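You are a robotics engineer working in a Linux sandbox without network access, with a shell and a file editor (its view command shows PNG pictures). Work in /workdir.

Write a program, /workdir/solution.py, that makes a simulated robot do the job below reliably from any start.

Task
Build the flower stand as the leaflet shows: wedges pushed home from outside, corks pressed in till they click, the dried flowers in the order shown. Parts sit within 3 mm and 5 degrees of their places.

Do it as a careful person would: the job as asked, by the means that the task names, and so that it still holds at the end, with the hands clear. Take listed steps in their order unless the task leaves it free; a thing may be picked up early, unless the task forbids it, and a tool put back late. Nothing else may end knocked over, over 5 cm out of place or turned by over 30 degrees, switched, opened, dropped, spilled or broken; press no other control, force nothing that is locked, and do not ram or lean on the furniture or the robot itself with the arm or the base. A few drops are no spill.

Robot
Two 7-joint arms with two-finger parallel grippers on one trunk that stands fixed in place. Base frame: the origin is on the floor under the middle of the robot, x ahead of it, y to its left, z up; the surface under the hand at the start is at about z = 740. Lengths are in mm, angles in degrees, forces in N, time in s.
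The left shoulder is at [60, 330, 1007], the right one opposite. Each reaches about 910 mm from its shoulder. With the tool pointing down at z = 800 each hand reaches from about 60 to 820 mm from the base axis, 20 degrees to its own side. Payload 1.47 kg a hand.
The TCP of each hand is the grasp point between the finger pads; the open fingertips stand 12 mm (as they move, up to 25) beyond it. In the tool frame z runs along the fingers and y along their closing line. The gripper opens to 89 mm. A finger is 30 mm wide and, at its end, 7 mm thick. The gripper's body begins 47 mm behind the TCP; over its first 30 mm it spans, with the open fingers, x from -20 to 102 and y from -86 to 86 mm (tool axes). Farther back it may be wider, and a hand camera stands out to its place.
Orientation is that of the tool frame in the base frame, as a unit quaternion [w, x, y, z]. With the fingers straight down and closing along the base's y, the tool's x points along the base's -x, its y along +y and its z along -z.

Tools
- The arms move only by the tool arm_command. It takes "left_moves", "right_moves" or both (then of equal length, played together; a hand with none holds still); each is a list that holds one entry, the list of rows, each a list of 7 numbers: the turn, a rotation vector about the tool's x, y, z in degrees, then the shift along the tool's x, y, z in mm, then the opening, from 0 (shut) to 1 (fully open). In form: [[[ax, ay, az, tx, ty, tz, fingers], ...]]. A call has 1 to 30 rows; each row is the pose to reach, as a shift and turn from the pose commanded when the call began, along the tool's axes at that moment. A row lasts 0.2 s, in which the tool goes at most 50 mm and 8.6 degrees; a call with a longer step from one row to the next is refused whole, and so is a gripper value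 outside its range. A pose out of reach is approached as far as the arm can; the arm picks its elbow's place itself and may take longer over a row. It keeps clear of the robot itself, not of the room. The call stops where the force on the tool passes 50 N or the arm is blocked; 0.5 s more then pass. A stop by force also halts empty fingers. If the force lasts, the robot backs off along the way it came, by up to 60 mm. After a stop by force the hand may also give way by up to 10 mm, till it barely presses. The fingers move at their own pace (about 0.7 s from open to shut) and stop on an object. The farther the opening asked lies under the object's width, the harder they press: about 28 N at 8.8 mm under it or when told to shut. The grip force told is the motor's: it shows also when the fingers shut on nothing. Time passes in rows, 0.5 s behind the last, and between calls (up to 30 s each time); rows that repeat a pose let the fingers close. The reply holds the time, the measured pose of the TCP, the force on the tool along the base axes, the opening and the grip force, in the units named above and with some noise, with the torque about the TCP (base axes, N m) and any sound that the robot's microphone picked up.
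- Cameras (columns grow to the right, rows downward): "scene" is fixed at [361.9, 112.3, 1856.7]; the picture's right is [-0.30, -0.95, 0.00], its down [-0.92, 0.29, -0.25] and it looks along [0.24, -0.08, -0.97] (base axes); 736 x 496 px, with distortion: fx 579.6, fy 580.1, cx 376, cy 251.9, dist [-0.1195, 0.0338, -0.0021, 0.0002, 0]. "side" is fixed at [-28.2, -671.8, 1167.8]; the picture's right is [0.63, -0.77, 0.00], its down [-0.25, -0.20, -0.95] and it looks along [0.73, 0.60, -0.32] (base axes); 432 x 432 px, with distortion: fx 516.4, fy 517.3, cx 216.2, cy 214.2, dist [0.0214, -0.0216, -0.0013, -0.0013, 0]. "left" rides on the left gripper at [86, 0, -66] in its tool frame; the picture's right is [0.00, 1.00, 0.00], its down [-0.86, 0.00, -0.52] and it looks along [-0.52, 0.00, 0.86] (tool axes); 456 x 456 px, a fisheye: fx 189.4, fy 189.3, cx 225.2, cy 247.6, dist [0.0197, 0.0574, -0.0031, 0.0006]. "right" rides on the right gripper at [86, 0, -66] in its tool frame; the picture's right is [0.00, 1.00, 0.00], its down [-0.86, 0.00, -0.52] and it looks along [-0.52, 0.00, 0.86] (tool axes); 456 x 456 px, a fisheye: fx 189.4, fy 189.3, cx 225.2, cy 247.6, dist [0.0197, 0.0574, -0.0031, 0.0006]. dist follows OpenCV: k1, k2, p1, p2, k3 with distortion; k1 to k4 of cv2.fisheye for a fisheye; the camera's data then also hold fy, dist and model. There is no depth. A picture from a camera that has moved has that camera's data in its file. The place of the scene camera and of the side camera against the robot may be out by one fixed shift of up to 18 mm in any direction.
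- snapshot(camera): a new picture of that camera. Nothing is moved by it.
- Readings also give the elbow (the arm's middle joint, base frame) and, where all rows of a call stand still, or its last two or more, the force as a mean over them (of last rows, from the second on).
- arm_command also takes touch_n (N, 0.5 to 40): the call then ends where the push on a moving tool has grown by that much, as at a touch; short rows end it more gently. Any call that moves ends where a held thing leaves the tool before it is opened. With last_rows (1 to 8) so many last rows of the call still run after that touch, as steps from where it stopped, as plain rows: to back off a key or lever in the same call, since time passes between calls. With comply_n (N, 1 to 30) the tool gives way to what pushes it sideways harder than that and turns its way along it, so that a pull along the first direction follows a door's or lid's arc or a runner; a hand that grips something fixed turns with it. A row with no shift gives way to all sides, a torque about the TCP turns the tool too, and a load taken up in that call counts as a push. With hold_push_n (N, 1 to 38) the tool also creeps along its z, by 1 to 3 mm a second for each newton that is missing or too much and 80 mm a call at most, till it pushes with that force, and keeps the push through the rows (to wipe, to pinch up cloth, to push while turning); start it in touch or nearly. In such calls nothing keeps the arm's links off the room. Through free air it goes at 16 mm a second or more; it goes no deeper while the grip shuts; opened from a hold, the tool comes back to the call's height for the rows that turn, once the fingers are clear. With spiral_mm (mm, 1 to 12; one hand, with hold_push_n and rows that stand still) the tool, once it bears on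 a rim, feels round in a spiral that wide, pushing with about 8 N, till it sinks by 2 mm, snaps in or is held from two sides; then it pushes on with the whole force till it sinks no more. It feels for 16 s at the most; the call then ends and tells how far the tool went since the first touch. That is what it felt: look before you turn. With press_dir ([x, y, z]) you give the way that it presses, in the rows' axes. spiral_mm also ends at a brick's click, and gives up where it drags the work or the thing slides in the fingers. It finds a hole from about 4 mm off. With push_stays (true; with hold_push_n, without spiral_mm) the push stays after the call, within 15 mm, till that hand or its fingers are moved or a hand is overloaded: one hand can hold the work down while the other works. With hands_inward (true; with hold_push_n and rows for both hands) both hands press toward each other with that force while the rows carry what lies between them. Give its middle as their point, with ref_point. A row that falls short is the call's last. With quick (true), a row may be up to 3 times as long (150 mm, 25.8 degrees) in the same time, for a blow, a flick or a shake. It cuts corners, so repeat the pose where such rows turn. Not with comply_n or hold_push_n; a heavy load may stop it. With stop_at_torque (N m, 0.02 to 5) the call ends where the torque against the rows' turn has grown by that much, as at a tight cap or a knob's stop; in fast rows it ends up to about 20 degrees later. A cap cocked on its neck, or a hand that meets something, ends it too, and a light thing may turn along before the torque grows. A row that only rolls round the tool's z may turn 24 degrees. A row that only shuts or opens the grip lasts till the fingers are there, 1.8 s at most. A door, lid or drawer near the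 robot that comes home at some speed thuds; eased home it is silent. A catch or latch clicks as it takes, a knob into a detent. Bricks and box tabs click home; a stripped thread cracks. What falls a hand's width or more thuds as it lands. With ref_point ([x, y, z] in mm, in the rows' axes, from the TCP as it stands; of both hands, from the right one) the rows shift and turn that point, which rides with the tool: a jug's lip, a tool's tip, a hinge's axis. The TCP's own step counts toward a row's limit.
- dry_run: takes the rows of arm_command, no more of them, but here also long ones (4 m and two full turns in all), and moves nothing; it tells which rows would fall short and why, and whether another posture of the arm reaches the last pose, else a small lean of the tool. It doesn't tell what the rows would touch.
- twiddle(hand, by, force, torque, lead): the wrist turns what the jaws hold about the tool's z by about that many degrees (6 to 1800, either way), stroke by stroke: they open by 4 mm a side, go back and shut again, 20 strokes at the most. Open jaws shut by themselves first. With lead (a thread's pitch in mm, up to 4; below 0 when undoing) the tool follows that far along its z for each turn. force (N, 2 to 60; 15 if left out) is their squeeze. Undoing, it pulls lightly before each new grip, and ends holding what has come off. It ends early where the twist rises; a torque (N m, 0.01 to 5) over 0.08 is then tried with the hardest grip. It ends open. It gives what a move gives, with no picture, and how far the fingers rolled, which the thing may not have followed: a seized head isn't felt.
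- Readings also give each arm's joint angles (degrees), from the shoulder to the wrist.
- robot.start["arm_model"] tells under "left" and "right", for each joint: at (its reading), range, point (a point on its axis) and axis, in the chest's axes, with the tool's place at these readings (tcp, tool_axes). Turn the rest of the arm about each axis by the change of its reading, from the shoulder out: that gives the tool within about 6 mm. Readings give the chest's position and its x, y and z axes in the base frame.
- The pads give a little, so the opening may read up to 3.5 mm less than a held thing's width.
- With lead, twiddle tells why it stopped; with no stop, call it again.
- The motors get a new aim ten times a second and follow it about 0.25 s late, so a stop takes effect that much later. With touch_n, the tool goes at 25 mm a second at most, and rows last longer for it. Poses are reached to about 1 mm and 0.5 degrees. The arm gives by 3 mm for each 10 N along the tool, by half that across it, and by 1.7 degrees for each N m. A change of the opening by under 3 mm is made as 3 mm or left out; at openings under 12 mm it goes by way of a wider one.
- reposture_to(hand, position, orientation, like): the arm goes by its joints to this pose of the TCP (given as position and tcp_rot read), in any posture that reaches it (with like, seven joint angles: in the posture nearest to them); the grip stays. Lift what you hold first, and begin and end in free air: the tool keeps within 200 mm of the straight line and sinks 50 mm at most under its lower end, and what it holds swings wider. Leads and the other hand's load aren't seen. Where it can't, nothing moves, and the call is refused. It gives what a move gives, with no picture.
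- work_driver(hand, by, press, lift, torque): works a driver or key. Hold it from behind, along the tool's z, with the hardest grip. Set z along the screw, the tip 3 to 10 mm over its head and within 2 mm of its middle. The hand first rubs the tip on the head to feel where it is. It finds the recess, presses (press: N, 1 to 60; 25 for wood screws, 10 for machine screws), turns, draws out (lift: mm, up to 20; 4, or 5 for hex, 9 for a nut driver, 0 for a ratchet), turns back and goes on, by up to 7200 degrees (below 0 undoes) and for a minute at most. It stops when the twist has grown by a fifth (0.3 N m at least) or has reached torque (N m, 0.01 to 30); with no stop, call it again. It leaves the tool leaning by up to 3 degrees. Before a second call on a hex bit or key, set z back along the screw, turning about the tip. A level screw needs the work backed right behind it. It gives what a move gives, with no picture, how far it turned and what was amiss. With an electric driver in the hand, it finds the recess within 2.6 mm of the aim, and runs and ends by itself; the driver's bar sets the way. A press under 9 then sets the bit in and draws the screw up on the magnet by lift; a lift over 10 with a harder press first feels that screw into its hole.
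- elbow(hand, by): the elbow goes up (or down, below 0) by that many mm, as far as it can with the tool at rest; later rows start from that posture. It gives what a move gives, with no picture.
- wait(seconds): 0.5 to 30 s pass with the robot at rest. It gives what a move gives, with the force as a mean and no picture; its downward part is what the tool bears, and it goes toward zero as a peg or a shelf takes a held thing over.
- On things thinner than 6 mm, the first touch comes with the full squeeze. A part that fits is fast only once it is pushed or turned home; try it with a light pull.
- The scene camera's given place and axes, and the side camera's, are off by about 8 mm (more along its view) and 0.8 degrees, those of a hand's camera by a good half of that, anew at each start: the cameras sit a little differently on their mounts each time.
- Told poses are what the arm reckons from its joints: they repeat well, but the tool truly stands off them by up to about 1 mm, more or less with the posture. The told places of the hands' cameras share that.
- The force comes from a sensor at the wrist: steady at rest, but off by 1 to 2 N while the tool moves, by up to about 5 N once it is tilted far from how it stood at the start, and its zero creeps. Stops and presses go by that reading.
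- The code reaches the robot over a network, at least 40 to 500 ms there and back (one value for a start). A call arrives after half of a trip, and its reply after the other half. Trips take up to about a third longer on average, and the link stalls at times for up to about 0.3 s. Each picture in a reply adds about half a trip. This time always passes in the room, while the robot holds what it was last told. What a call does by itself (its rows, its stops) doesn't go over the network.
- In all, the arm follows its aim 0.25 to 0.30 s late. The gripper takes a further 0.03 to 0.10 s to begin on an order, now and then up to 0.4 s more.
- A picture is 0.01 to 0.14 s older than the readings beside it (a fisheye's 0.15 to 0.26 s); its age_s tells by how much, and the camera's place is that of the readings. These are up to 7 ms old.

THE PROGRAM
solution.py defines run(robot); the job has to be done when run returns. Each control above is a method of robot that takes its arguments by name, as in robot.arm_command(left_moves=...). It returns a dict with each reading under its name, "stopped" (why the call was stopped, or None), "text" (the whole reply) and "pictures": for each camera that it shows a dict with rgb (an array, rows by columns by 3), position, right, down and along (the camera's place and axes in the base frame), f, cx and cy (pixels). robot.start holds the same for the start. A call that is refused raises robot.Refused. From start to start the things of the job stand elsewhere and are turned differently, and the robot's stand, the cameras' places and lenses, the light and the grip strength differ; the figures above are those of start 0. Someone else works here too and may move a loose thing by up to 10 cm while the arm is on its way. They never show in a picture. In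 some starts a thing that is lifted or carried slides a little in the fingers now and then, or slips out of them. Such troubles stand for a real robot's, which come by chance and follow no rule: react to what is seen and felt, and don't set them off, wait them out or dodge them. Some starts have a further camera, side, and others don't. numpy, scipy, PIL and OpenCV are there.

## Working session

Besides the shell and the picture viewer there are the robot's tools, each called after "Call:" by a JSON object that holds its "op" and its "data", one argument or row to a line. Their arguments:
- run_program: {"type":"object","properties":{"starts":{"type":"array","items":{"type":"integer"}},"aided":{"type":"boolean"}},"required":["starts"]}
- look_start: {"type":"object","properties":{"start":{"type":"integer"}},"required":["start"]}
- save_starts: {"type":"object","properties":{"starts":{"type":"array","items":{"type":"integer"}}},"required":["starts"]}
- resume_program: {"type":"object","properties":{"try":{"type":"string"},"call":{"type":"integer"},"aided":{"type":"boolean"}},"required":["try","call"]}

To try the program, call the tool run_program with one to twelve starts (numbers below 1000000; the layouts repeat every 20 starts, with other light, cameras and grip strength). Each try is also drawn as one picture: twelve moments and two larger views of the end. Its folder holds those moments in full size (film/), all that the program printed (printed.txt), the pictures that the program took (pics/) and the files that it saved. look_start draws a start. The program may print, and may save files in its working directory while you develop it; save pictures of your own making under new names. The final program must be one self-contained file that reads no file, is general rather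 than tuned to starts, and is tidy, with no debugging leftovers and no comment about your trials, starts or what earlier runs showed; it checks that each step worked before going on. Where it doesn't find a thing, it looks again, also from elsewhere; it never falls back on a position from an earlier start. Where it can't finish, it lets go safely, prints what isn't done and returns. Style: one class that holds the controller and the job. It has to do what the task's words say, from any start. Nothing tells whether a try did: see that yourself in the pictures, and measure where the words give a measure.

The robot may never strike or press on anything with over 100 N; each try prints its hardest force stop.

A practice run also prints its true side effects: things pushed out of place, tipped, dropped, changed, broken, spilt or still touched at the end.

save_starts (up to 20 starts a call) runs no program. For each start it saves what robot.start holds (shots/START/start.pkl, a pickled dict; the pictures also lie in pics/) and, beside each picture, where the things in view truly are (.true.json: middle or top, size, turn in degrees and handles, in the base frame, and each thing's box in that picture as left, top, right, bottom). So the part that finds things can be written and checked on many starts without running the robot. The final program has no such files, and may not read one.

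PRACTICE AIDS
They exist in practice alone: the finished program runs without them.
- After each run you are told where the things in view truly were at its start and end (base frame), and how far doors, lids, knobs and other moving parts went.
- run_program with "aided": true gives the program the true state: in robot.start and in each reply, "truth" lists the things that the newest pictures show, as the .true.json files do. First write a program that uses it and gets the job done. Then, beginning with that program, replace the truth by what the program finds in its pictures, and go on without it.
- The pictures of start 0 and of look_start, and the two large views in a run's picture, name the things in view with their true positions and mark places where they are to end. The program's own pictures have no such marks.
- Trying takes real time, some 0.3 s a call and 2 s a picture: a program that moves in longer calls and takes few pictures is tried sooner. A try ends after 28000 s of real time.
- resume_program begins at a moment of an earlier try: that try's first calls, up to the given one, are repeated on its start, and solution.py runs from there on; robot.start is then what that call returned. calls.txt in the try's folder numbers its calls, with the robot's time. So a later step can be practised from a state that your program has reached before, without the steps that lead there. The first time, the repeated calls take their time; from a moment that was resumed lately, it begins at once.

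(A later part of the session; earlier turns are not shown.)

```bash
cd /workdir && wc -l src/*.py && cat src/00_head.py src/10_build.py src/12_kit.py
```

```text
   107 src/00_head.py
   130 src/10_build.py
    83 src/12_kit.py
    33 src/14_tint.py
    53 src/15_free.py
    86 src/17_grasp.py
    15 src/25_init.py
    71 src/30_arm.py
   151 src/32_move.py
   202 src/40_see.py
   176 src/45_find.py
    72 src/50_world.py
   166 src/52_track.py
   180 src/55_plan.py
   277 src/60_job.py
    63 src/80_dbg.py
     4 src/90_run.py
    12 src/91_dbgrun.py
  1881 total
"""Builds the flower stand of the leaflet with a two-armed robot.

Lengths are in mm, angles in degrees and forces in N. A pose is a 4x4 matrix in the base frame.
"""
from functools import lru_cache
from types import SimpleNamespace as Record

import cv2
import numpy as np
from numpy.linalg import inv as inverse
from scipy.spatial import cKDTree
from scipy.spatial.transform import Rotation

HANDS = ('left', 'right')
X, Y, Z = np.eye(3)


# ---------------------------------------------------------------- geometry

def pose(position=(0, 0, 0), axes=np.eye(3)):
    result = np.eye(4)
    result[:3, :3], result[:3, 3] = axes, position
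    return result


def shift(x=0.0, y=0.0, z=0.0):
    return pose((x, y, z))


def turn(axis, degrees):
    return pose(axes=cv2.Rodrigues(np.radians(degrees) * np.asarray(axis, float))[0])


def carry(a, points):
    return np.asarray(points) @ a[:3, :3].T + a[:3, 3]


def carry_all(poses, points):
    return points @ poses[:, :3, :3].transpose(0, 2, 1) + poses[:, None, :3, 3]


def motions(shifts, turns):
    """A stack of poses from rows of shifts and of rotation vectors."""
    result = np.tile(np.eye(4), (len(shifts), 1, 1))
    result[:, :3, :3], result[:, :3, 3] = Rotation.from_rotvec(turns, degrees=True).as_matrix(), shifts
    return result


def about(point, motion):
    return pose(point) @ motion @ pose(-np.asarray(point))


def moved(a, by):
    return pose(a[:3, 3] + by, a[:3, :3])


def dot(a, b):
    return np.einsum('...i,...i->...', a, b)


def norm(v):
    return np.sqrt(dot(v, v))


def unit(v):
    return v / (norm(v)[..., None] + 1e-12)


def apart(a, b):
    return norm(a[:3, 3] - b[:3, 3])


def turn_between(a, b):
    """The rotation vector, in a's axes, that turns pose a into pose b."""
    return Rotation.from_matrix(a[:3, :3].T @ b[:3, :3]).as_rotvec(degrees=True)


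def blend(a, b, share):
    return moved(a @ turn(turn_between(a, b), share), share * (b - a)[:3, 3])


def tip_onto(a, b):
    """The shortest turn that takes direction a to direction b."""
    axis = np.cross(a, b)
    return turn(unit(axis), np.degrees(np.arctan2(norm(axis), a @ b)))


def heading(v):
    return np.degrees(np.arctan2(v[1], v[0]))


def tool_pose(position, yaw, lean=0.0):
    """Fingers down, the camera looking toward yaw; a lean swings the fingers that way."""
    return moved(turn(Z, yaw) @ turn(Y, 180 - lean), position)


def thin_out(poses):
    """As few of the poses after the first as leave each within one row's step of the one before."""
    kept = [poses[0]]
    for place, after in zip(poses[1:], poses[2:]):
        if apart(kept[-1], after) > 43 or norm(turn_between(kept[-1], after)) > 7.7:
            kept.append(place)
    return [*kept[1:], *poses[1:][-1:]]


def other_hand(hand):
    return HANDS[hand == 'left']


# ---------------------------------------------------------------- shapes

def oblong(size_x, size_y, z, x=0.0, y=0.0):
    return np.array([[x + i * size_x / 2, y + j * size_y / 2, z]
                     for i, j in ((-1, -1), (1, -1), (1, 1), (-1, 1))])


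def circle(width, z, x=0.0, y=0.0):
    angles = np.linspace(0, 2 * np.pi, 24, endpoint=False)
    return np.c_[x + width / 2 * np.cos(angles), y + width / 2 * np.sin(angles), np.full(24, z)]


def scaled(ring, factor):
    return ring.mean(0) + factor * (ring - ring.mean(0))


def skin(rings):
    """The surface through the rings: its facets, and its outer edges.

    An edge holds its start, its end, and the normals and middles of the two facets that meet there.
    """
    a = np.array(rings, float)
    b = np.roll(a, -1, 1)
    normals = unit(np.cross(b[1:] - a[:-1], a[1:] - b[:-1]))
    facets = np.stack([a[:-1], b[:-1], b[1:], a[1:]], 2)
    middles = facets.mean(2)
    around = np.stack([a[1:-1], b[1:-1], normals[:-1], normals[1:], middles[:-1], middles[1:]], 2)
    along = np.stack([a[:-1], a[1:], np.roll(normals, 1, 1), normals, np.roll(middles, 1, 1), middles], 2)
    edges = np.concatenate([around.reshape(-1, 6, 3), along.reshape(-1, 6, 3)])
    return Record(facets=facets.reshape(-1, 4, 3), edges=edges[dot(edges[:, 5] - edges[:, 4], edges[:, 2]) < -1e-3])


def body(*rings):
    return skin([scaled(rings[0], 0.01), *rings, scaled(rings[-1], 0.01)])


def turned(*profile):
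    """A round body from pairs of width and height."""
    return body(*[circle(width, z) for width, z in profile])


def hole(ring, inward=-Z):
    rim = skin([scaled(ring, 1.8), ring, ring + 10 * inward]).edges
    return Record(facets=np.zeros((0, 4, 3)), edges=rim[np.abs(rim[:, 2] @ inward) > 0.9])


def block(size_x, size_y, bottom, top, x=0.0, y=0.0, round_off=False):
    """A box or an upright cylinder: its middle, its half sizes, and whether it is round."""
    return [x, y, (bottom + top) / 2, size_x / 2, size_y / 2, (top - bottom) / 2, round_off]


def rod(width, bottom, top):
    return block(width, width, bottom, top, round_off=True)


def block_body(solid):
    x, y, z, half_x, half_y, half_z, _ = solid
    return body(*[oblong(2 * half_x, 2 * half_y, z + side * half_z, x, y) for side in (-1, 1)])


def surface(solids, spacing):
    """Points all over the faces of the blocks."""
    clouds = []
    for solid in np.array(solids, float):
        half = solid[3:6]
        ticks = [np.linspace(-1, 1, int(np.ceil(2 * size / spacing)) + 1) for size in half]
        for k in range(3):
            face = np.stack(np.meshgrid(*ticks[:k], [-1, 1], *ticks[k + 1:]), -1).reshape(-1, 3)
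            if solid[6]:
                face[:, :2] /= np.maximum(1, norm(face[:, :2]))[:, None]
            clouds.append(solid[:3] + face * half)
    return np.unique(np.concatenate(clouds), axis=0)


def edge_samples(edges, spacing):
    counts = np.maximum(1, np.round(norm(edges[:, 1] - edges[:, 0]) / spacing)).astype(int)
    shares = np.concatenate([(np.arange(count) + 0.5) / count for count in counts])[:, None]
    edges = np.repeat(edges, counts, 0)
    tangents = unit(edges[:, 1] - edges[:, 0])
    return Record(points=edges[:, 0] + shares * (edges[:, 1] - edges[:, 0]), tangents=tangents, normals=edges[:, 2:4],
                  widths=2 * norm(np.cross(edges[:, 4:] - edges[:, :1], tangents[:, None])),
                  smooth=dot(edges[:, 2], edges[:, 3]) > 0.85)


def face_samples(facets, count=240):
    """Points spread evenly over the facets, with normals as long as the area that each stands for."""
    normals = np.cross(facets[:, 2] - facets[:, 0], facets[:, 3] - facets[:, 1]) / 2
    areas, steps = np.cumsum(norm(normals)), np.arange(count) + 0.5
    chosen = np.searchsorted(areas, steps / count * areas[-1])
    u, v = (steps * 0.7549 % 1)[:, None], (steps * 0.5698 % 1)[:, None]
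    a, b, c, d = facets[chosen].transpose(1, 0, 2)
    return Record(points=(a + u * (b - a)) * (1 - v) + (d + u * (c - d)) * v,
                  normals=unit(normals[chosen]) * areas[-1] / count)


def shape(colour, solids, bodies=None, holes=(), spacing=2.0, rests=(), order=1, levels=(0, 8)):
    """A thing's model: its edges and faces to see it by, and blocks for what it hides and touches.

    The rests are the ways in which it can lie other than upright, the levels the heights over the table at which it
    may do so; order counts the turns about z after which it looks the same.
    """
    skins = [*(bodies or map(block_body, solids)), *holes]
    facets = np.concatenate([each.facets for each in skins])
    corners = np.unique(facets.reshape(-1, 3).round(2), axis=0)
    middle = (corners.min(0) + corners.max(0)) / 2
    span = norm(corners - middle).max()
    return Record(colour=colour, solids=np.array(solids, float), cloud=surface(solids, 2.0), corners=corners,
                  edges=edge_samples(np.concatenate([each.edges for each in skins]), spacing),
                  faces=face_samples(facets), middle=middle, span=span, radius=span,
                  rests=np.array([pose(), *rests]), levels=np.array(levels),
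                  symmetries=np.array([turn(Z, 360 * k / order) for k in range(order)]))


def first_hit(solids, origin, rays, margin):
    """How far each ray goes before it meets one of the blocks, grown by margin."""
    result = np.full(len(rays), np.inf)
    steps = 1 / np.where(np.abs(rays.T) < 1e-6, 1e-6, rays.T)
    for solid in solids:
        start, half = origin - solid[:3], np.maximum(solid[3:6] + margin, 0.1)
        middle, span = -start[:, None] * steps, half[:, None] * np.abs(steps)
        enter, leave = (middle - span).max(0), (middle + span).min(0)
        if solid[6]:
            flat = rays[:, 0] ** 2 + rays[:, 1] ** 2 + 1e-12
            nearest = -rays[:, :2] @ start[:2] / flat
            chord = np.sqrt(np.maximum(nearest ** 2 + (half[0] ** 2 - start[:2] @ start[:2]) / flat, 0))
            enter, leave = np.maximum(enter, nearest - chord), np.minimum(leave, nearest + chord)
        result = np.where((0 < enter) & (enter < leave) & (enter < result), enter, result)
    return result


# ---------------------------------------------------------------- the kit

TABLE, TABLE_EDGE, LEAFLET = 740.0, 410.0, 850.0
POST_X, ROW_Y, TUBE_X = 104.0, 18.0, (-66.0, -22.0, 22.0, 66.0)
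TRAY_Y = (-84.0, -28.0, 28.0, 84.0)
ON_FACE = [turn(X, 90), turn(X, -90)]


def rail_shape(colour, slot_width):
    holes = [hole(oblong(16.8, slot_width, 10, x)) for x in (-POST_X, POST_X)]
    holes += [hole(circle(25.4, 10, x)) for x in TUBE_X]
    return shape(colour, [block(244, 48, 0, 10)], holes=holes, spacing=4, order=2, levels=(0, 16))


def post_shape():
    profile = [(27, 0), (30, 1.5), (30, 16), (42, 16), (42, 36), (30, 36), (30, 71.5), (25, 74), (20, 74),
               (20, 105), (14, 108)]
    slot = np.array([[8, -3.4, 84], [8, 3.4, 84], [8, 3.4, 94.7], [8, -3.4, 94.7]])
    solids = [block(16, 30, 0, 72), block(16, 42, 16, 36), block(16, 20, 72, 106), block(16, 14, 106, 108)]
    return shape('oak', solids, [body(*[oblong(16, *ring) for ring in profile])],
                 [hole(slot, -X), hole(carry(turn(Z, 180), slot), X)], 2.5, [turn(Y, 90), turn(X, 90)], 2)


def wedge_shape():
    rings = [oblong(top, 6, x, -top / 2) for top, x in ((7, -24), (10, 0), (20, 0), (20, 14))]
    solids = [block(14, 6, 0, 20, x=7), block(24, 6, 0, 7, x=-12), block(12, 6, 7, 8.5, x=-6)]
    return shape('walnut', solids, [body(*[carry(turn(Y, 90), ring) for ring in rings])], spacing=1.5,
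                 rests=[*ON_FACE, turn(Y, 18), turn(Y, -18), turn(X, 180) @ turn(Y, -28)],
                 levels=(0, 8, 90))


def stem_shape(colour, length, width, head):
    """A dried flower of that length, with a head of that width and height."""
    angles = np.radians(np.linspace(-80, 80, 9))
    bloom = turned(*zip(width * np.cos(angles), length - head / 2 + head / 2 * np.sin(angles)))
    stalk = turned((3, 0), (3, length - head))
    stalk.facets = stalk.facets[:0]
    solids = [rod(3, 0, length - head), rod(0.55 * width, length - head + 1, length - 1),
              rod(0.9 * width, length - 0.7 * head, length - 0.3 * head)]
    model = shape(colour, solids, [bloom, stalk], spacing=4, rests=[turn(Y, 85)], order=24)
    model.corners = np.r_[model.corners, circle(3, 0)]
    model.neck, model.radius = length - head, length
    return model


SHAPES = {
    'rail tray': shape('slate', [block(260, 240, 0, 8), *[block(45, 31.5, 8, 24.8, x, -80) for x in (-65, 65)],
                                 *[block(8, 140, 8, 16, x, 42.5) for x in (-44, 44)]], spacing=6, levels=[0]),
    'parts tray': shape('slate', [block(260, 240, 0, 8), block(35, 202, 8, 20, -35), block(41, 208, 8, 39, 35),
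                                  block(19, 188, 8, 47, 100), block(20, 71, 8, 13.5, -100),
                                  *[block(20, 52, 8, 13.5, -100, y) for y in (-82, 82)]], spacing=6, levels=[0],
                        holes=[hole(circle(width, z, x, y))
                               for width, z, x in ((19.5, 20, -35), (25.8, 39, 35)) for y in TRAY_Y]),
    'plinth': shape('oak', [block(244, 100, 0, 22)], spacing=4, levels=[0],
                    holes=[*[hole(oblong(16.3, 30.3, 22, x, ROW_Y)) for x in (-POST_X, POST_X)],
                           hole(oblong(57.6, 5, 22, 0, -38))]),
    'dark rail': rail_shape('walnut', 30.6),
    'pale rail': rail_shape('oak', 20.4),
    'post': post_shape(),
    'wedge': wedge_shape(),
    'tube': shape('glass', [rod(25, 7, 92), rod(18, 1, 7)], spacing=3, rests=[turn(Y, 90), turn(Y, 72)], order=24,
                  bodies=[turned((9, 0), (15.5, 1.2), (20.5, 3.8), (23.8, 7.3), (25, 11.5), (25, 92))]),
    'cork': shape('oak', [rod(28, 0, 11), rod(19, -10, 0)], [turned((17, -10), (21, -6), (21, 0), (28, 0), (28, 11))],
                  [hole(circle(12.3, 11))], 3, [turn(Y, 62), turn(Y, 180)], 24, (0, 8, 10)),
    'lavender': stem_shape('purple', 164, 14.5, 44),
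    'billy button': stem_shape('yellow', 143, 23.5, 24),
    'globe amaranth': stem_shape('crimson', 144, 20.5, 25),
    'bunny tail': stem_shape('cream', 156, 19.5, 36),
    'sign': shape('slate', [block(56, 4, 0, 30)], rests=ON_FACE),
}
FLAT_THINGS = ('rail tray', 'parts tray', 'plinth')
LARGE_THINGS = ('plinth', 'pale rail', 'dark rail', 'rail tray', 'parts tray')
FLOWERS = ('lavender', 'billy button', 'globe amaranth', 'bunny tail')
KIT = (*LARGE_THINGS, 'post', 'post', *FLOWERS, *['tube'] * 4, *['cork'] * 4, 'wedge', 'wedge', 'sign')

# Poses that are easily taken for each other, and where things lie against others in the kit as it is laid out.
LOOK_ALIKES = {'plinth': [turn(Z, 180)], 'rail': [shift(-44), shift(44)], 'tray': [turn(Z, 90 * k) for k in (1, 2, 3)]}
LAID_OUT = {'dark rail': ('pale rail', [turn(Z, angle) @ shift(0, 85) for angle in (0, 180)]),
            'rail tray': ('dark rail', [turn(Z, angle) @ shift(0, -85, -16) for angle in (0, 180)]),
            'sign': ('parts tray', [shift(-100, 0, 8) @ turn(Z, -90)]),
            **{flower: ('parts tray', [shift(100, y, 8) for y in TRAY_Y]) for flower in FLOWERS}}
```

```bash
cd /workdir && cat src/14_tint.py src/15_free.py src/17_grasp.py src/25_init.py src/30_arm.py
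```

```text
# ---------------------------------------------------------------- colours

SHADES = np.array([[0.33, 0.34, 0.33], [1, -1, 0], [-0.5, -0.5, 1]], np.float32)
TINTS = np.array([[1, 0, -1], [-0.5, 1, -0.5], [0, 1, 0]], np.float32)


def above(limit, softness, warm=0.0, green=0.0, light=0.0):
    """A soft bound on a pixel's tints, which are logarithms measured against the table's colour."""
    return np.array([warm, green, light, -limit], np.float32) / softness


def below(limit, softness, **tints):
    return -above(limit, softness, **tints)


COLOURS = {
    'oak': [above(0.17, 0.07, warm=1), above(-0.025, 0.015, green=1, warm=-0.06), below(0.2, 0.04, green=1)],
    'walnut': [above(0.09, 0.05, warm=1), below(-0.017, 0.012, green=1, warm=-0.04), above(-0.18, 0.04, green=1),
               below(-0.1, 0.2, light=1)],
    'glass': [above(0.028, 0.015, green=1), above(0.035, 0.015, green=1, warm=-0.2), below(0.2, 0.04, green=1)],
    'slate': [below(-0.075, 0.04, warm=1, light=0.03), below(0.035, 0.015, green=1), above(-0.06, 0.02, green=1)],
    'purple': [below(-0.13, 0.05, green=1), below(0.1, 0.1, warm=1)],
    'yellow': [above(0.22, 0.06, green=1), above(0.5, 0.1, warm=1)],
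    'crimson': [below(-0.2, 0.06, green=1), above(0.25, 0.1, warm=1)],
    'cream': [above(0.018, 0.01, green=1), above(0.01, 0.04, warm=1), below(0.3, 0.05, warm=1)],
}

# The stages of a fit: how many pixels far it looks for an edge, and whether by colour or else by shade.
FINE_STAGES = [(4, False), (3, False), (2, False), (1.5, False)]
STAGES = [(5, True), (3, True), (3, False), (2, False), (1.5, False)]
WIDE_STAGES = [(14, True), (12, True), (10, True), (7, True), *STAGES]


def freedom(members, frame, shifts, turns):
    """A way for things or views to move together in a fit, with the spread to expect along the frame's axes."""
    return Record(members=members, frame=frame, motion=pose(), spread=np.r_[shifts * np.ones(3), turns * np.ones(3)])


def among(thing, things):
    return any(thing is other for other in things)


# ---------------------------------------------------------------- the arms

JOINT_LIMITS = np.array([[-170, -110, -170, 24, -170, -85, -169], [170, 110, 170, 168, 170, 170, 169]])
EASY_JOINTS = np.array([[-120, -60, -70, 42, -95, 10, -150], [120, 75, 70, 150, 95, 130, 150]])
JOINT_WEIGHTS = np.array([0, 0, 1.2, 0, 0.5, 0, 0.02]) * 1e-4
WIDEST, STAND_OFF, ARMS_APART = 89.0, 60.0, 190.0
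AT_EASE = {'left': tool_pose((260, 480, 1080), 215), 'right': tool_pose((260, -480, 1080), 145)}
SURVEYED = {'left': np.array([600.0, 280, 1030]), 'right': np.array([600.0, -280, 1030])}
SURVEY_ROUND = np.array([(-130, -220, 0), (80, -190, 0), (120, 0, 0), (70, 200, 0), (-130, 220, 0)])
CAMERA_AND_WRIST = [block(34, 34, -80, -44, x=94), block(40, 30, -80, -60, x=58), block(30, 44, -128, -82, x=-47),
                    rod(100, -270, -150)]
ARM_GIRTH = np.array([(0, 0, -55), (45, 0, -35), (-45, 0, -35), (0, 45, -35), (0, -45, -35)])
MAP_CORNER, MAP_SIZE = np.array([100, -800]), np.array([900, 1600])


def fingertip(opening):
    """How far the fingertips stand beyond the TCP at this opening."""
    return np.sqrt(55 ** 2 - (opening / 2 - 9) ** 2) - 30


@lru_cache(maxsize=None)
def gripper_shape(opening):
    """Blocks for the finger plates and their ribs, then for the links and the body."""
    tip, half = fingertip(opening), opening / 2
    fingers = [(32, 7, tip - 42, tip, 3.5), (16, 7, tip - 42, tip - 6, 10.5), (32, 22, tip - 54, tip - 36, 12),
               (32, 38, -50, tip - 52, 19)]
    solids = [block(*sizes, y=side * (half + out)) for *sizes, out in fingers for side in (-1, 1)]
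    return Record(solids=np.array([*solids, block(64, 106, -150, -47, x=7)]), middle=-50 * Z, radius=125.0)


@lru_cache(maxsize=None)
def gripper_cloud(opening, shut_to, coming=0.0):
    """Points on all that the gripper sweeps as it comes so far along its axis and shuts to that width."""
    solids = np.r_[gripper_shape(opening).solids, CAMERA_AND_WRIST] + [0, 0, -coming / 2, 0, 0, coming / 2, 0]
    fingers = np.r_[solids[:4], gripper_shape(shut_to).solids[:2]]
    return np.r_[surface(fingers, 5.5), surface(solids[4:] + np.array([0, 0, 0, 3, 3, 3, 0]), 13)].astype(np.float32)


def cells(points):
    """Where the points fall in a flattened height map of square millimetres."""
    row, column = (np.clip(points[..., k] - MAP_CORNER[k], 0, MAP_SIZE[k] - 1).astype(np.int32) for k in (0, 1))
    return row * MAP_SIZE[1] + column


# ---------------------------------------------------------------- grasps and seats

def grasps(width, rows, frame=pose(), cost=0.0, plays=(10, 6)):
    """Ways to hold a thing, with the fingers closing along the frame's y and the camera on either side.

    A row holds the tool's tilt toward the frame's x, the x and z of a point on the fingertips' edge, how far the
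    edge's middle lies from that point, and how far short of its seat the thing is let go; None where it can't be
    seated in this grasp. A play is how much wider than the thing the fingers open.
    """
    return [Record(pose=frame @ shift(x, 0, z) @ turn(Y, 180 + tilt) @ shift(aside) @ turn(Z, side)
                   @ shift(z=-fingertip(width)), width=width, opening=width + play, short=short,
                   cost=cost + 1.5 * (play < plays[0]))
            for tilt, x, z, aside, short in rows for side in (0, 180) for play in plays]


def stem_grasps(neck):
    """By the stalk, just under the head; the fingers stop above the cork, and the flower slides the rest."""
    rows = [(90, -10, neck - 2.5, -16, 136.5 - neck), (75, -9, neck - 5, -16, 138 - neck)]
    return grasps(3, rows, plays=[13]) + grasps(3, [(90, -3.5, neck - 3, -16, 137 - neck)], cost=3, plays=[13])


ACROSS, BACK_ACROSS = turn(Z, -90), turn(Z, 90)
WEDGE_ENDS = [(90, -1.8, 1.5, 16, None), (90, -1.8, 0, 4, None), (90, -1.8, 12, -16, None)]
RAIL_GRASPS = (grasps(48, [(0, 0, -2, 0, 0), (15, 0, 0, 0, 0), (30, 0, 2, 0, 0)], plays=(12, 6))
               + grasps(48, [(0, 0, 1.5, 0, 0), (15, 0, 5.5, 0, 0)], cost=1, plays=(12, 6))
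               + grasps(48, [(0, 26, -2, 0, 0), (0, 26, 1.5, 0, 0)], cost=1, plays=(12, 6)))
GRASPS = {
    'post': (grasps(16, [(0, 0, 80, 0, 0), (15, 0, 82, 0, 0), (30, 0, 84, 0, 0)], ACROSS, plays=(14, 6))
             + grasps(20, [(0, 0, 80, 0, 0), (15, 0, 82, 0, 0), (30, 0, 86, 0, 0)], cost=0.5, plays=(14, 6))
             + grasps(20, [(30, -6.5, 88, -16, 0), (45, -6.5, 91, -16, 0), (60, -6.5, 100, -16, 0),
                           (90, -6.5, 108, -16, 0)], cost=1)
             + grasps(30, [(90, -6.5, 54, 0, None), (120, -6.5, 46, 16, None), (135, -6.5, 53, 16, None)], cost=1)
             + grasps(16, [(45, -8, 85, -16, 0), (90, -8, 55, 0, None)], ACROSS, cost=2, plays=[10])),
    'dark rail': RAIL_GRASPS,
    'pale rail': RAIL_GRASPS,
    'wedge': (grasps(6, [(0, -3, 7.5, -16, 7), (-15, 1.5, 4, -16, 7), (15, -3, 11, -16, 7)])
              + grasps(6, [(0, -3, 11, -16, 7), (-15, 1.5, 7, -16, 7), (-30, 6.5, 4, -16, 7), (-30, 6.5, 7, -16, 7),
                           (30, -3, 17.5, -16, 7)], cost=1.5, plays=[10])
              + grasps(6, [(0, 13, 7.5, 16, None), (-18, 0, 8, 0, None), (18, 0, 10, 0, None), (90, -4, 10, 0, None),
                           (150, 7, 13, 0, None)], cost=1, plays=[10])
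              + [grasp for frame in (ACROSS, BACK_ACROSS) for grasp in
                 grasps(38, WEDGE_ENDS, shift(-5) @ frame, plays=(8, 5))
                 + grasps(20, [(90, -1.8, z, 0, None) for z in (0, -10, 10)], shift(7, 0, 10) @ frame @ turn(X, 90),
                          cost=1, plays=[8])]),
    'tube': (grasps(25, [(0, 0, 72, 0, 0), (15, 0, 75, 0, 0), (30, 0, 76, 6, 0)])
             + grasps(25, [(30, -10.5, 81, -16, 5), (45, -10.5, 87, -16, 6), (60, -10.5, 92, -16, 6),
                           (90, -10.5, 99, -16, 3)], cost=1, plays=[7])
             + grasps(25, [(90, -8, 50, 0, None), (120, -10.5, 40, 16, None), (135, -10.5, 46, 16, None)], plays=[8])),
    'cork': (grasps(28, [(0, 0, 1.5, 0, 0), (15, 8, 1.5, 16, 0)])
             + grasps(28, [(30, 4.5, 1.5, 16, 0), (30, 8.7, -2, 16, 0), (45, 5, -1.5, 16, 0), (60, -2, 0.5, 16, 0),
                           (180, 0, 9.5, 0, None), (135, 6, 9.5, -16, None), (90, -6, 5, 0, None)], cost=1, plays=[8])),
    **{flower: stem_grasps(SHAPES[flower].neck) for flower in FLOWERS},
    'sign': (grasps(56, [(20, 10, 12.5, 16, 0), (30, 4, 12.5, 16, 0), (45, 2, 12.5, 16, 0), (60, -3, 12.5, 16, 0)], ACROSS)
             + grasps(56, [(0, 0, 12.5, 0, None), (90, -1, 1.5, 16, None), (-90, 1, 1.5, -16, None)], ACROSS, plays=[8])),
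}
PINCHES = grasps(30, [(tilt, 0, 14, 0, 0) for tilt in (0, -15, 15, -30, 30)], shift(-1) @ ACROSS, plays=[28])
PRESSES = grasps(0, [(0, 0, 11, 0, 0), (12, 8, 11, 16, 0), (25, 8, 11, 16, 0)], plays=[0])
DRAGS = [grasp for frame, width in ((pose(), 20), (turn(Z, 180), 20), (ACROSS, 16), (BACK_ACROSS, 16))
         for grasp in grasps(width, [(0, 0, 80, 0, 0), (15, 0, 82, 0, 0)], frame, plays=[12])]


def fitting(seats, into, entry, slack, parked):
    """How a kind of part goes on the stand, and on the table.

    That is: its seats in the plinth's frame, the kind of part that takes it, from where it comes to its seat, the
    shifts and turns that it can make there, and the ways in which it may be put down for a new grasp.
    """
    return Record(seats=seats, into=into, entry=np.array(entry, float), slack=slack, parked=parked)


STEPS = {
    'post': fitting([shift(x, ROW_Y, 6) for x in (-POST_X, POST_X)], 'plinth', 26 * Z, (0.2, (0.5, 0.5, 0.7)),
                    [pose(), turn(Y, 90)]),
    'dark rail': fitting([shift(0, ROW_Y, 42)], 'plinth', 82 * Z, (0.4, 0.15), [pose()]),
    'pale rail': fitting([shift(0, ROW_Y, 80)], 'plinth', 44 * Z, (0.5, 0.15), [pose()]),
    'wedge': fitting([shift(0, ROW_Y, 90.3) @ turn(Z, angle) @ shift(POST_X + 8) for angle in (0, 180)], 'post',
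                     (28, 0, 1.8), ((3, 0.3, 0.5), 1.5), [turn(X, 8), turn(X, -8), pose(), *ON_FACE]),
    'tube': fitting([shift(x, ROW_Y, 22) for x in TUBE_X], 'pale rail', 78 * Z, (0.3, 0.3), [turn(Y, 90)]),
    'cork': fitting([shift(x, ROW_Y, 114) for x in TUBE_X], 'tube', 19 * Z, (0.6, 1.0), [pose(), turn(Y, 90)]),
    **{flower: fitting([shift(x, ROW_Y, 25)], 'cork', 112 * Z, ((1.5, 1.5, 1), (2.5, 2.5, 0.1)), [turn(Y, 85)])
       for flower, x in zip(FLOWERS, TUBE_X)},
    'sign': fitting([shift(0, -38, 12)], 'plinth', 19 * Z, (0.5, (2, 0.2, 0.5)), [pose(), *ON_FACE]),
}
DETOUR = 14.0


class StandBuilder:
    """The controller of both arms, and the job. A RuntimeError stands for a setback from which it goes on."""

    def __init__(self, robot):
        self.robot, self.state, self.random = robot, robot.start, np.random.default_rng(0)
        self.arms = {hand: self.read_arm(hand) for hand in HANDS}
        self.openings = dict.fromkeys(HANDS, WIDEST)
        self.mounts, self.rays, self.whites = {}, {}, {}
        self.things = [Record(kind=kind, shape=SHAPES[kind], pose=None, level=True, clear=False, last=None, seat=None,
                              home=False) for kind in KIT]
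        self.plinth, self.load, self.clicked = self.things[0], None, False
        self.sure, self.surveys, self.setbacks = 0.4, 0, 0

    # ------------------------------------------------------------ kinematics

    def read_arm(self, hand):
        start = self.robot.start
        model = start['arm_model'][hand]
        chest = pose(start['chest position'], np.array(start['chest axes']).T)
        axes = unit(np.array(model['axis']) @ chest[:3, :3].T)
        return Record(at=np.array(model['at']), range=np.array(model['range']), axes=axes,
                      skew=np.cross(np.eye(3), axes[:, None]), points=carry(chest, model['point']),
                      tool=self.tool(hand))

    def forward(self, hand, joints):
        """Tool axes, TCP, joint axes and joint points for each row of joint angles."""
        arm = self.arms[hand]
        change = np.radians(joints - arm.at)[..., None, None]
        turns = np.eye(3) + np.sin(change) * arm.skew + (1 - np.cos(change)) * (arm.skew @ arm.skew)
        frame, offset = np.tile(np.eye(3), (len(joints), 1, 1)), np.zeros((len(joints), 3))
        axes, points = [], []
        for k in range(7):
            axes.append(frame @ arm.axes[k])
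            points.append(frame @ arm.points[k] + offset)
            frame = frame @ turns[:, k]
            offset = points[k] - frame @ arm.points[k]
        return (frame @ arm.tool[:3, :3], frame @ arm.tool[:3, 3] + offset,
                np.stack(axes, 1), np.stack(points, 1))

    def tool_poses(self, hand, joints):
        poses = np.tile(pose(), (len(joints), 1, 1))
        poses[:, :3, :3], poses[:, :3, 3], _, _ = self.forward(hand, joints)
        return poses

    @staticmethod
    def strain(joints):
        """How awkward postures are, and the slope of that by joint."""
        beyond = joints - np.clip(joints, EASY_JOINTS[0], EASY_JOINTS[1])
        return ((joints ** 2) @ JOINT_WEIGHTS + (beyond ** 2).sum(-1) / 200,
                2 * joints * JOINT_WEIGHTS + beyond / 100)

    def upright_posture(self, hand, poses):
        """A first guess at the joints: elbow up, arm in one plane, the last joint turned to suit."""
        arm = self.arms[hand]
        wrist = poses[:, :3, 3] - 240 * poses[:, :3, 2] - arm.points[0]
        joints = np.tile([0.0, 20, 0, 95, 0, 70, 0], (len(poses), 1))
        joints[:, 0] = heading(wrist.T) * arm.axes[0, 2]
        frame, _, axes, _ = self.forward(hand, joints)
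        rest = frame.transpose(0, 2, 1) @ poses[:, :3, :3]
        roll = np.degrees(np.arctan2(rest[:, 1, 0] - rest[:, 0, 1], rest[:, 0, 0] + rest[:, 1, 1]))
        joints[:, 6] = roll * np.sum(axes[:, 6] * frame[:, :, 2], -1)
        return joints

    def postures(self, hand, poses, like=None):
        """Joint angles for each pose, and their strain: infinite where the pose is out of reach."""
        poses = np.asarray(poses)
        joints = self.upright_posture(hand, poses) if like is None else np.zeros((len(poses), 7)) + like
        for step in range(22):
            frame, tcp, axes, points = self.forward(hand, joints)
            twist = Rotation.from_matrix(poses[:, :3, :3] @ frame.transpose(0, 2, 1)).as_rotvec()
            error = np.concatenate([(poses[:, :3, 3] - tcp) / 300, twist], 1)
            columns = np.concatenate([np.cross(axes, tcp[:, None] - points) / 300, axes], 2)
            rows = columns.transpose(0, 2, 1)
            drift = np.zeros_like(joints)
            if like is None and step < 16:
                drift = np.clip(-self.strain(joints)[1], -0.25, 0.25)
            wanted = error[..., None] - rows @ drift[..., None]
            change = drift + (columns @ np.linalg.solve(rows @ columns + 4e-4 * np.eye(6), wanted))[..., 0]
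            change /= np.maximum(1, np.abs(change).max(1, keepdims=True) / 0.45)
            joints = np.clip(joints + np.degrees(change), JOINT_LIMITS[0], JOINT_LIMITS[1])
            if like is not None and norm(error).max() < 1e-3:
                break
        return joints, np.where(norm(error) < 4e-3, self.strain(joints)[0], np.inf)
```

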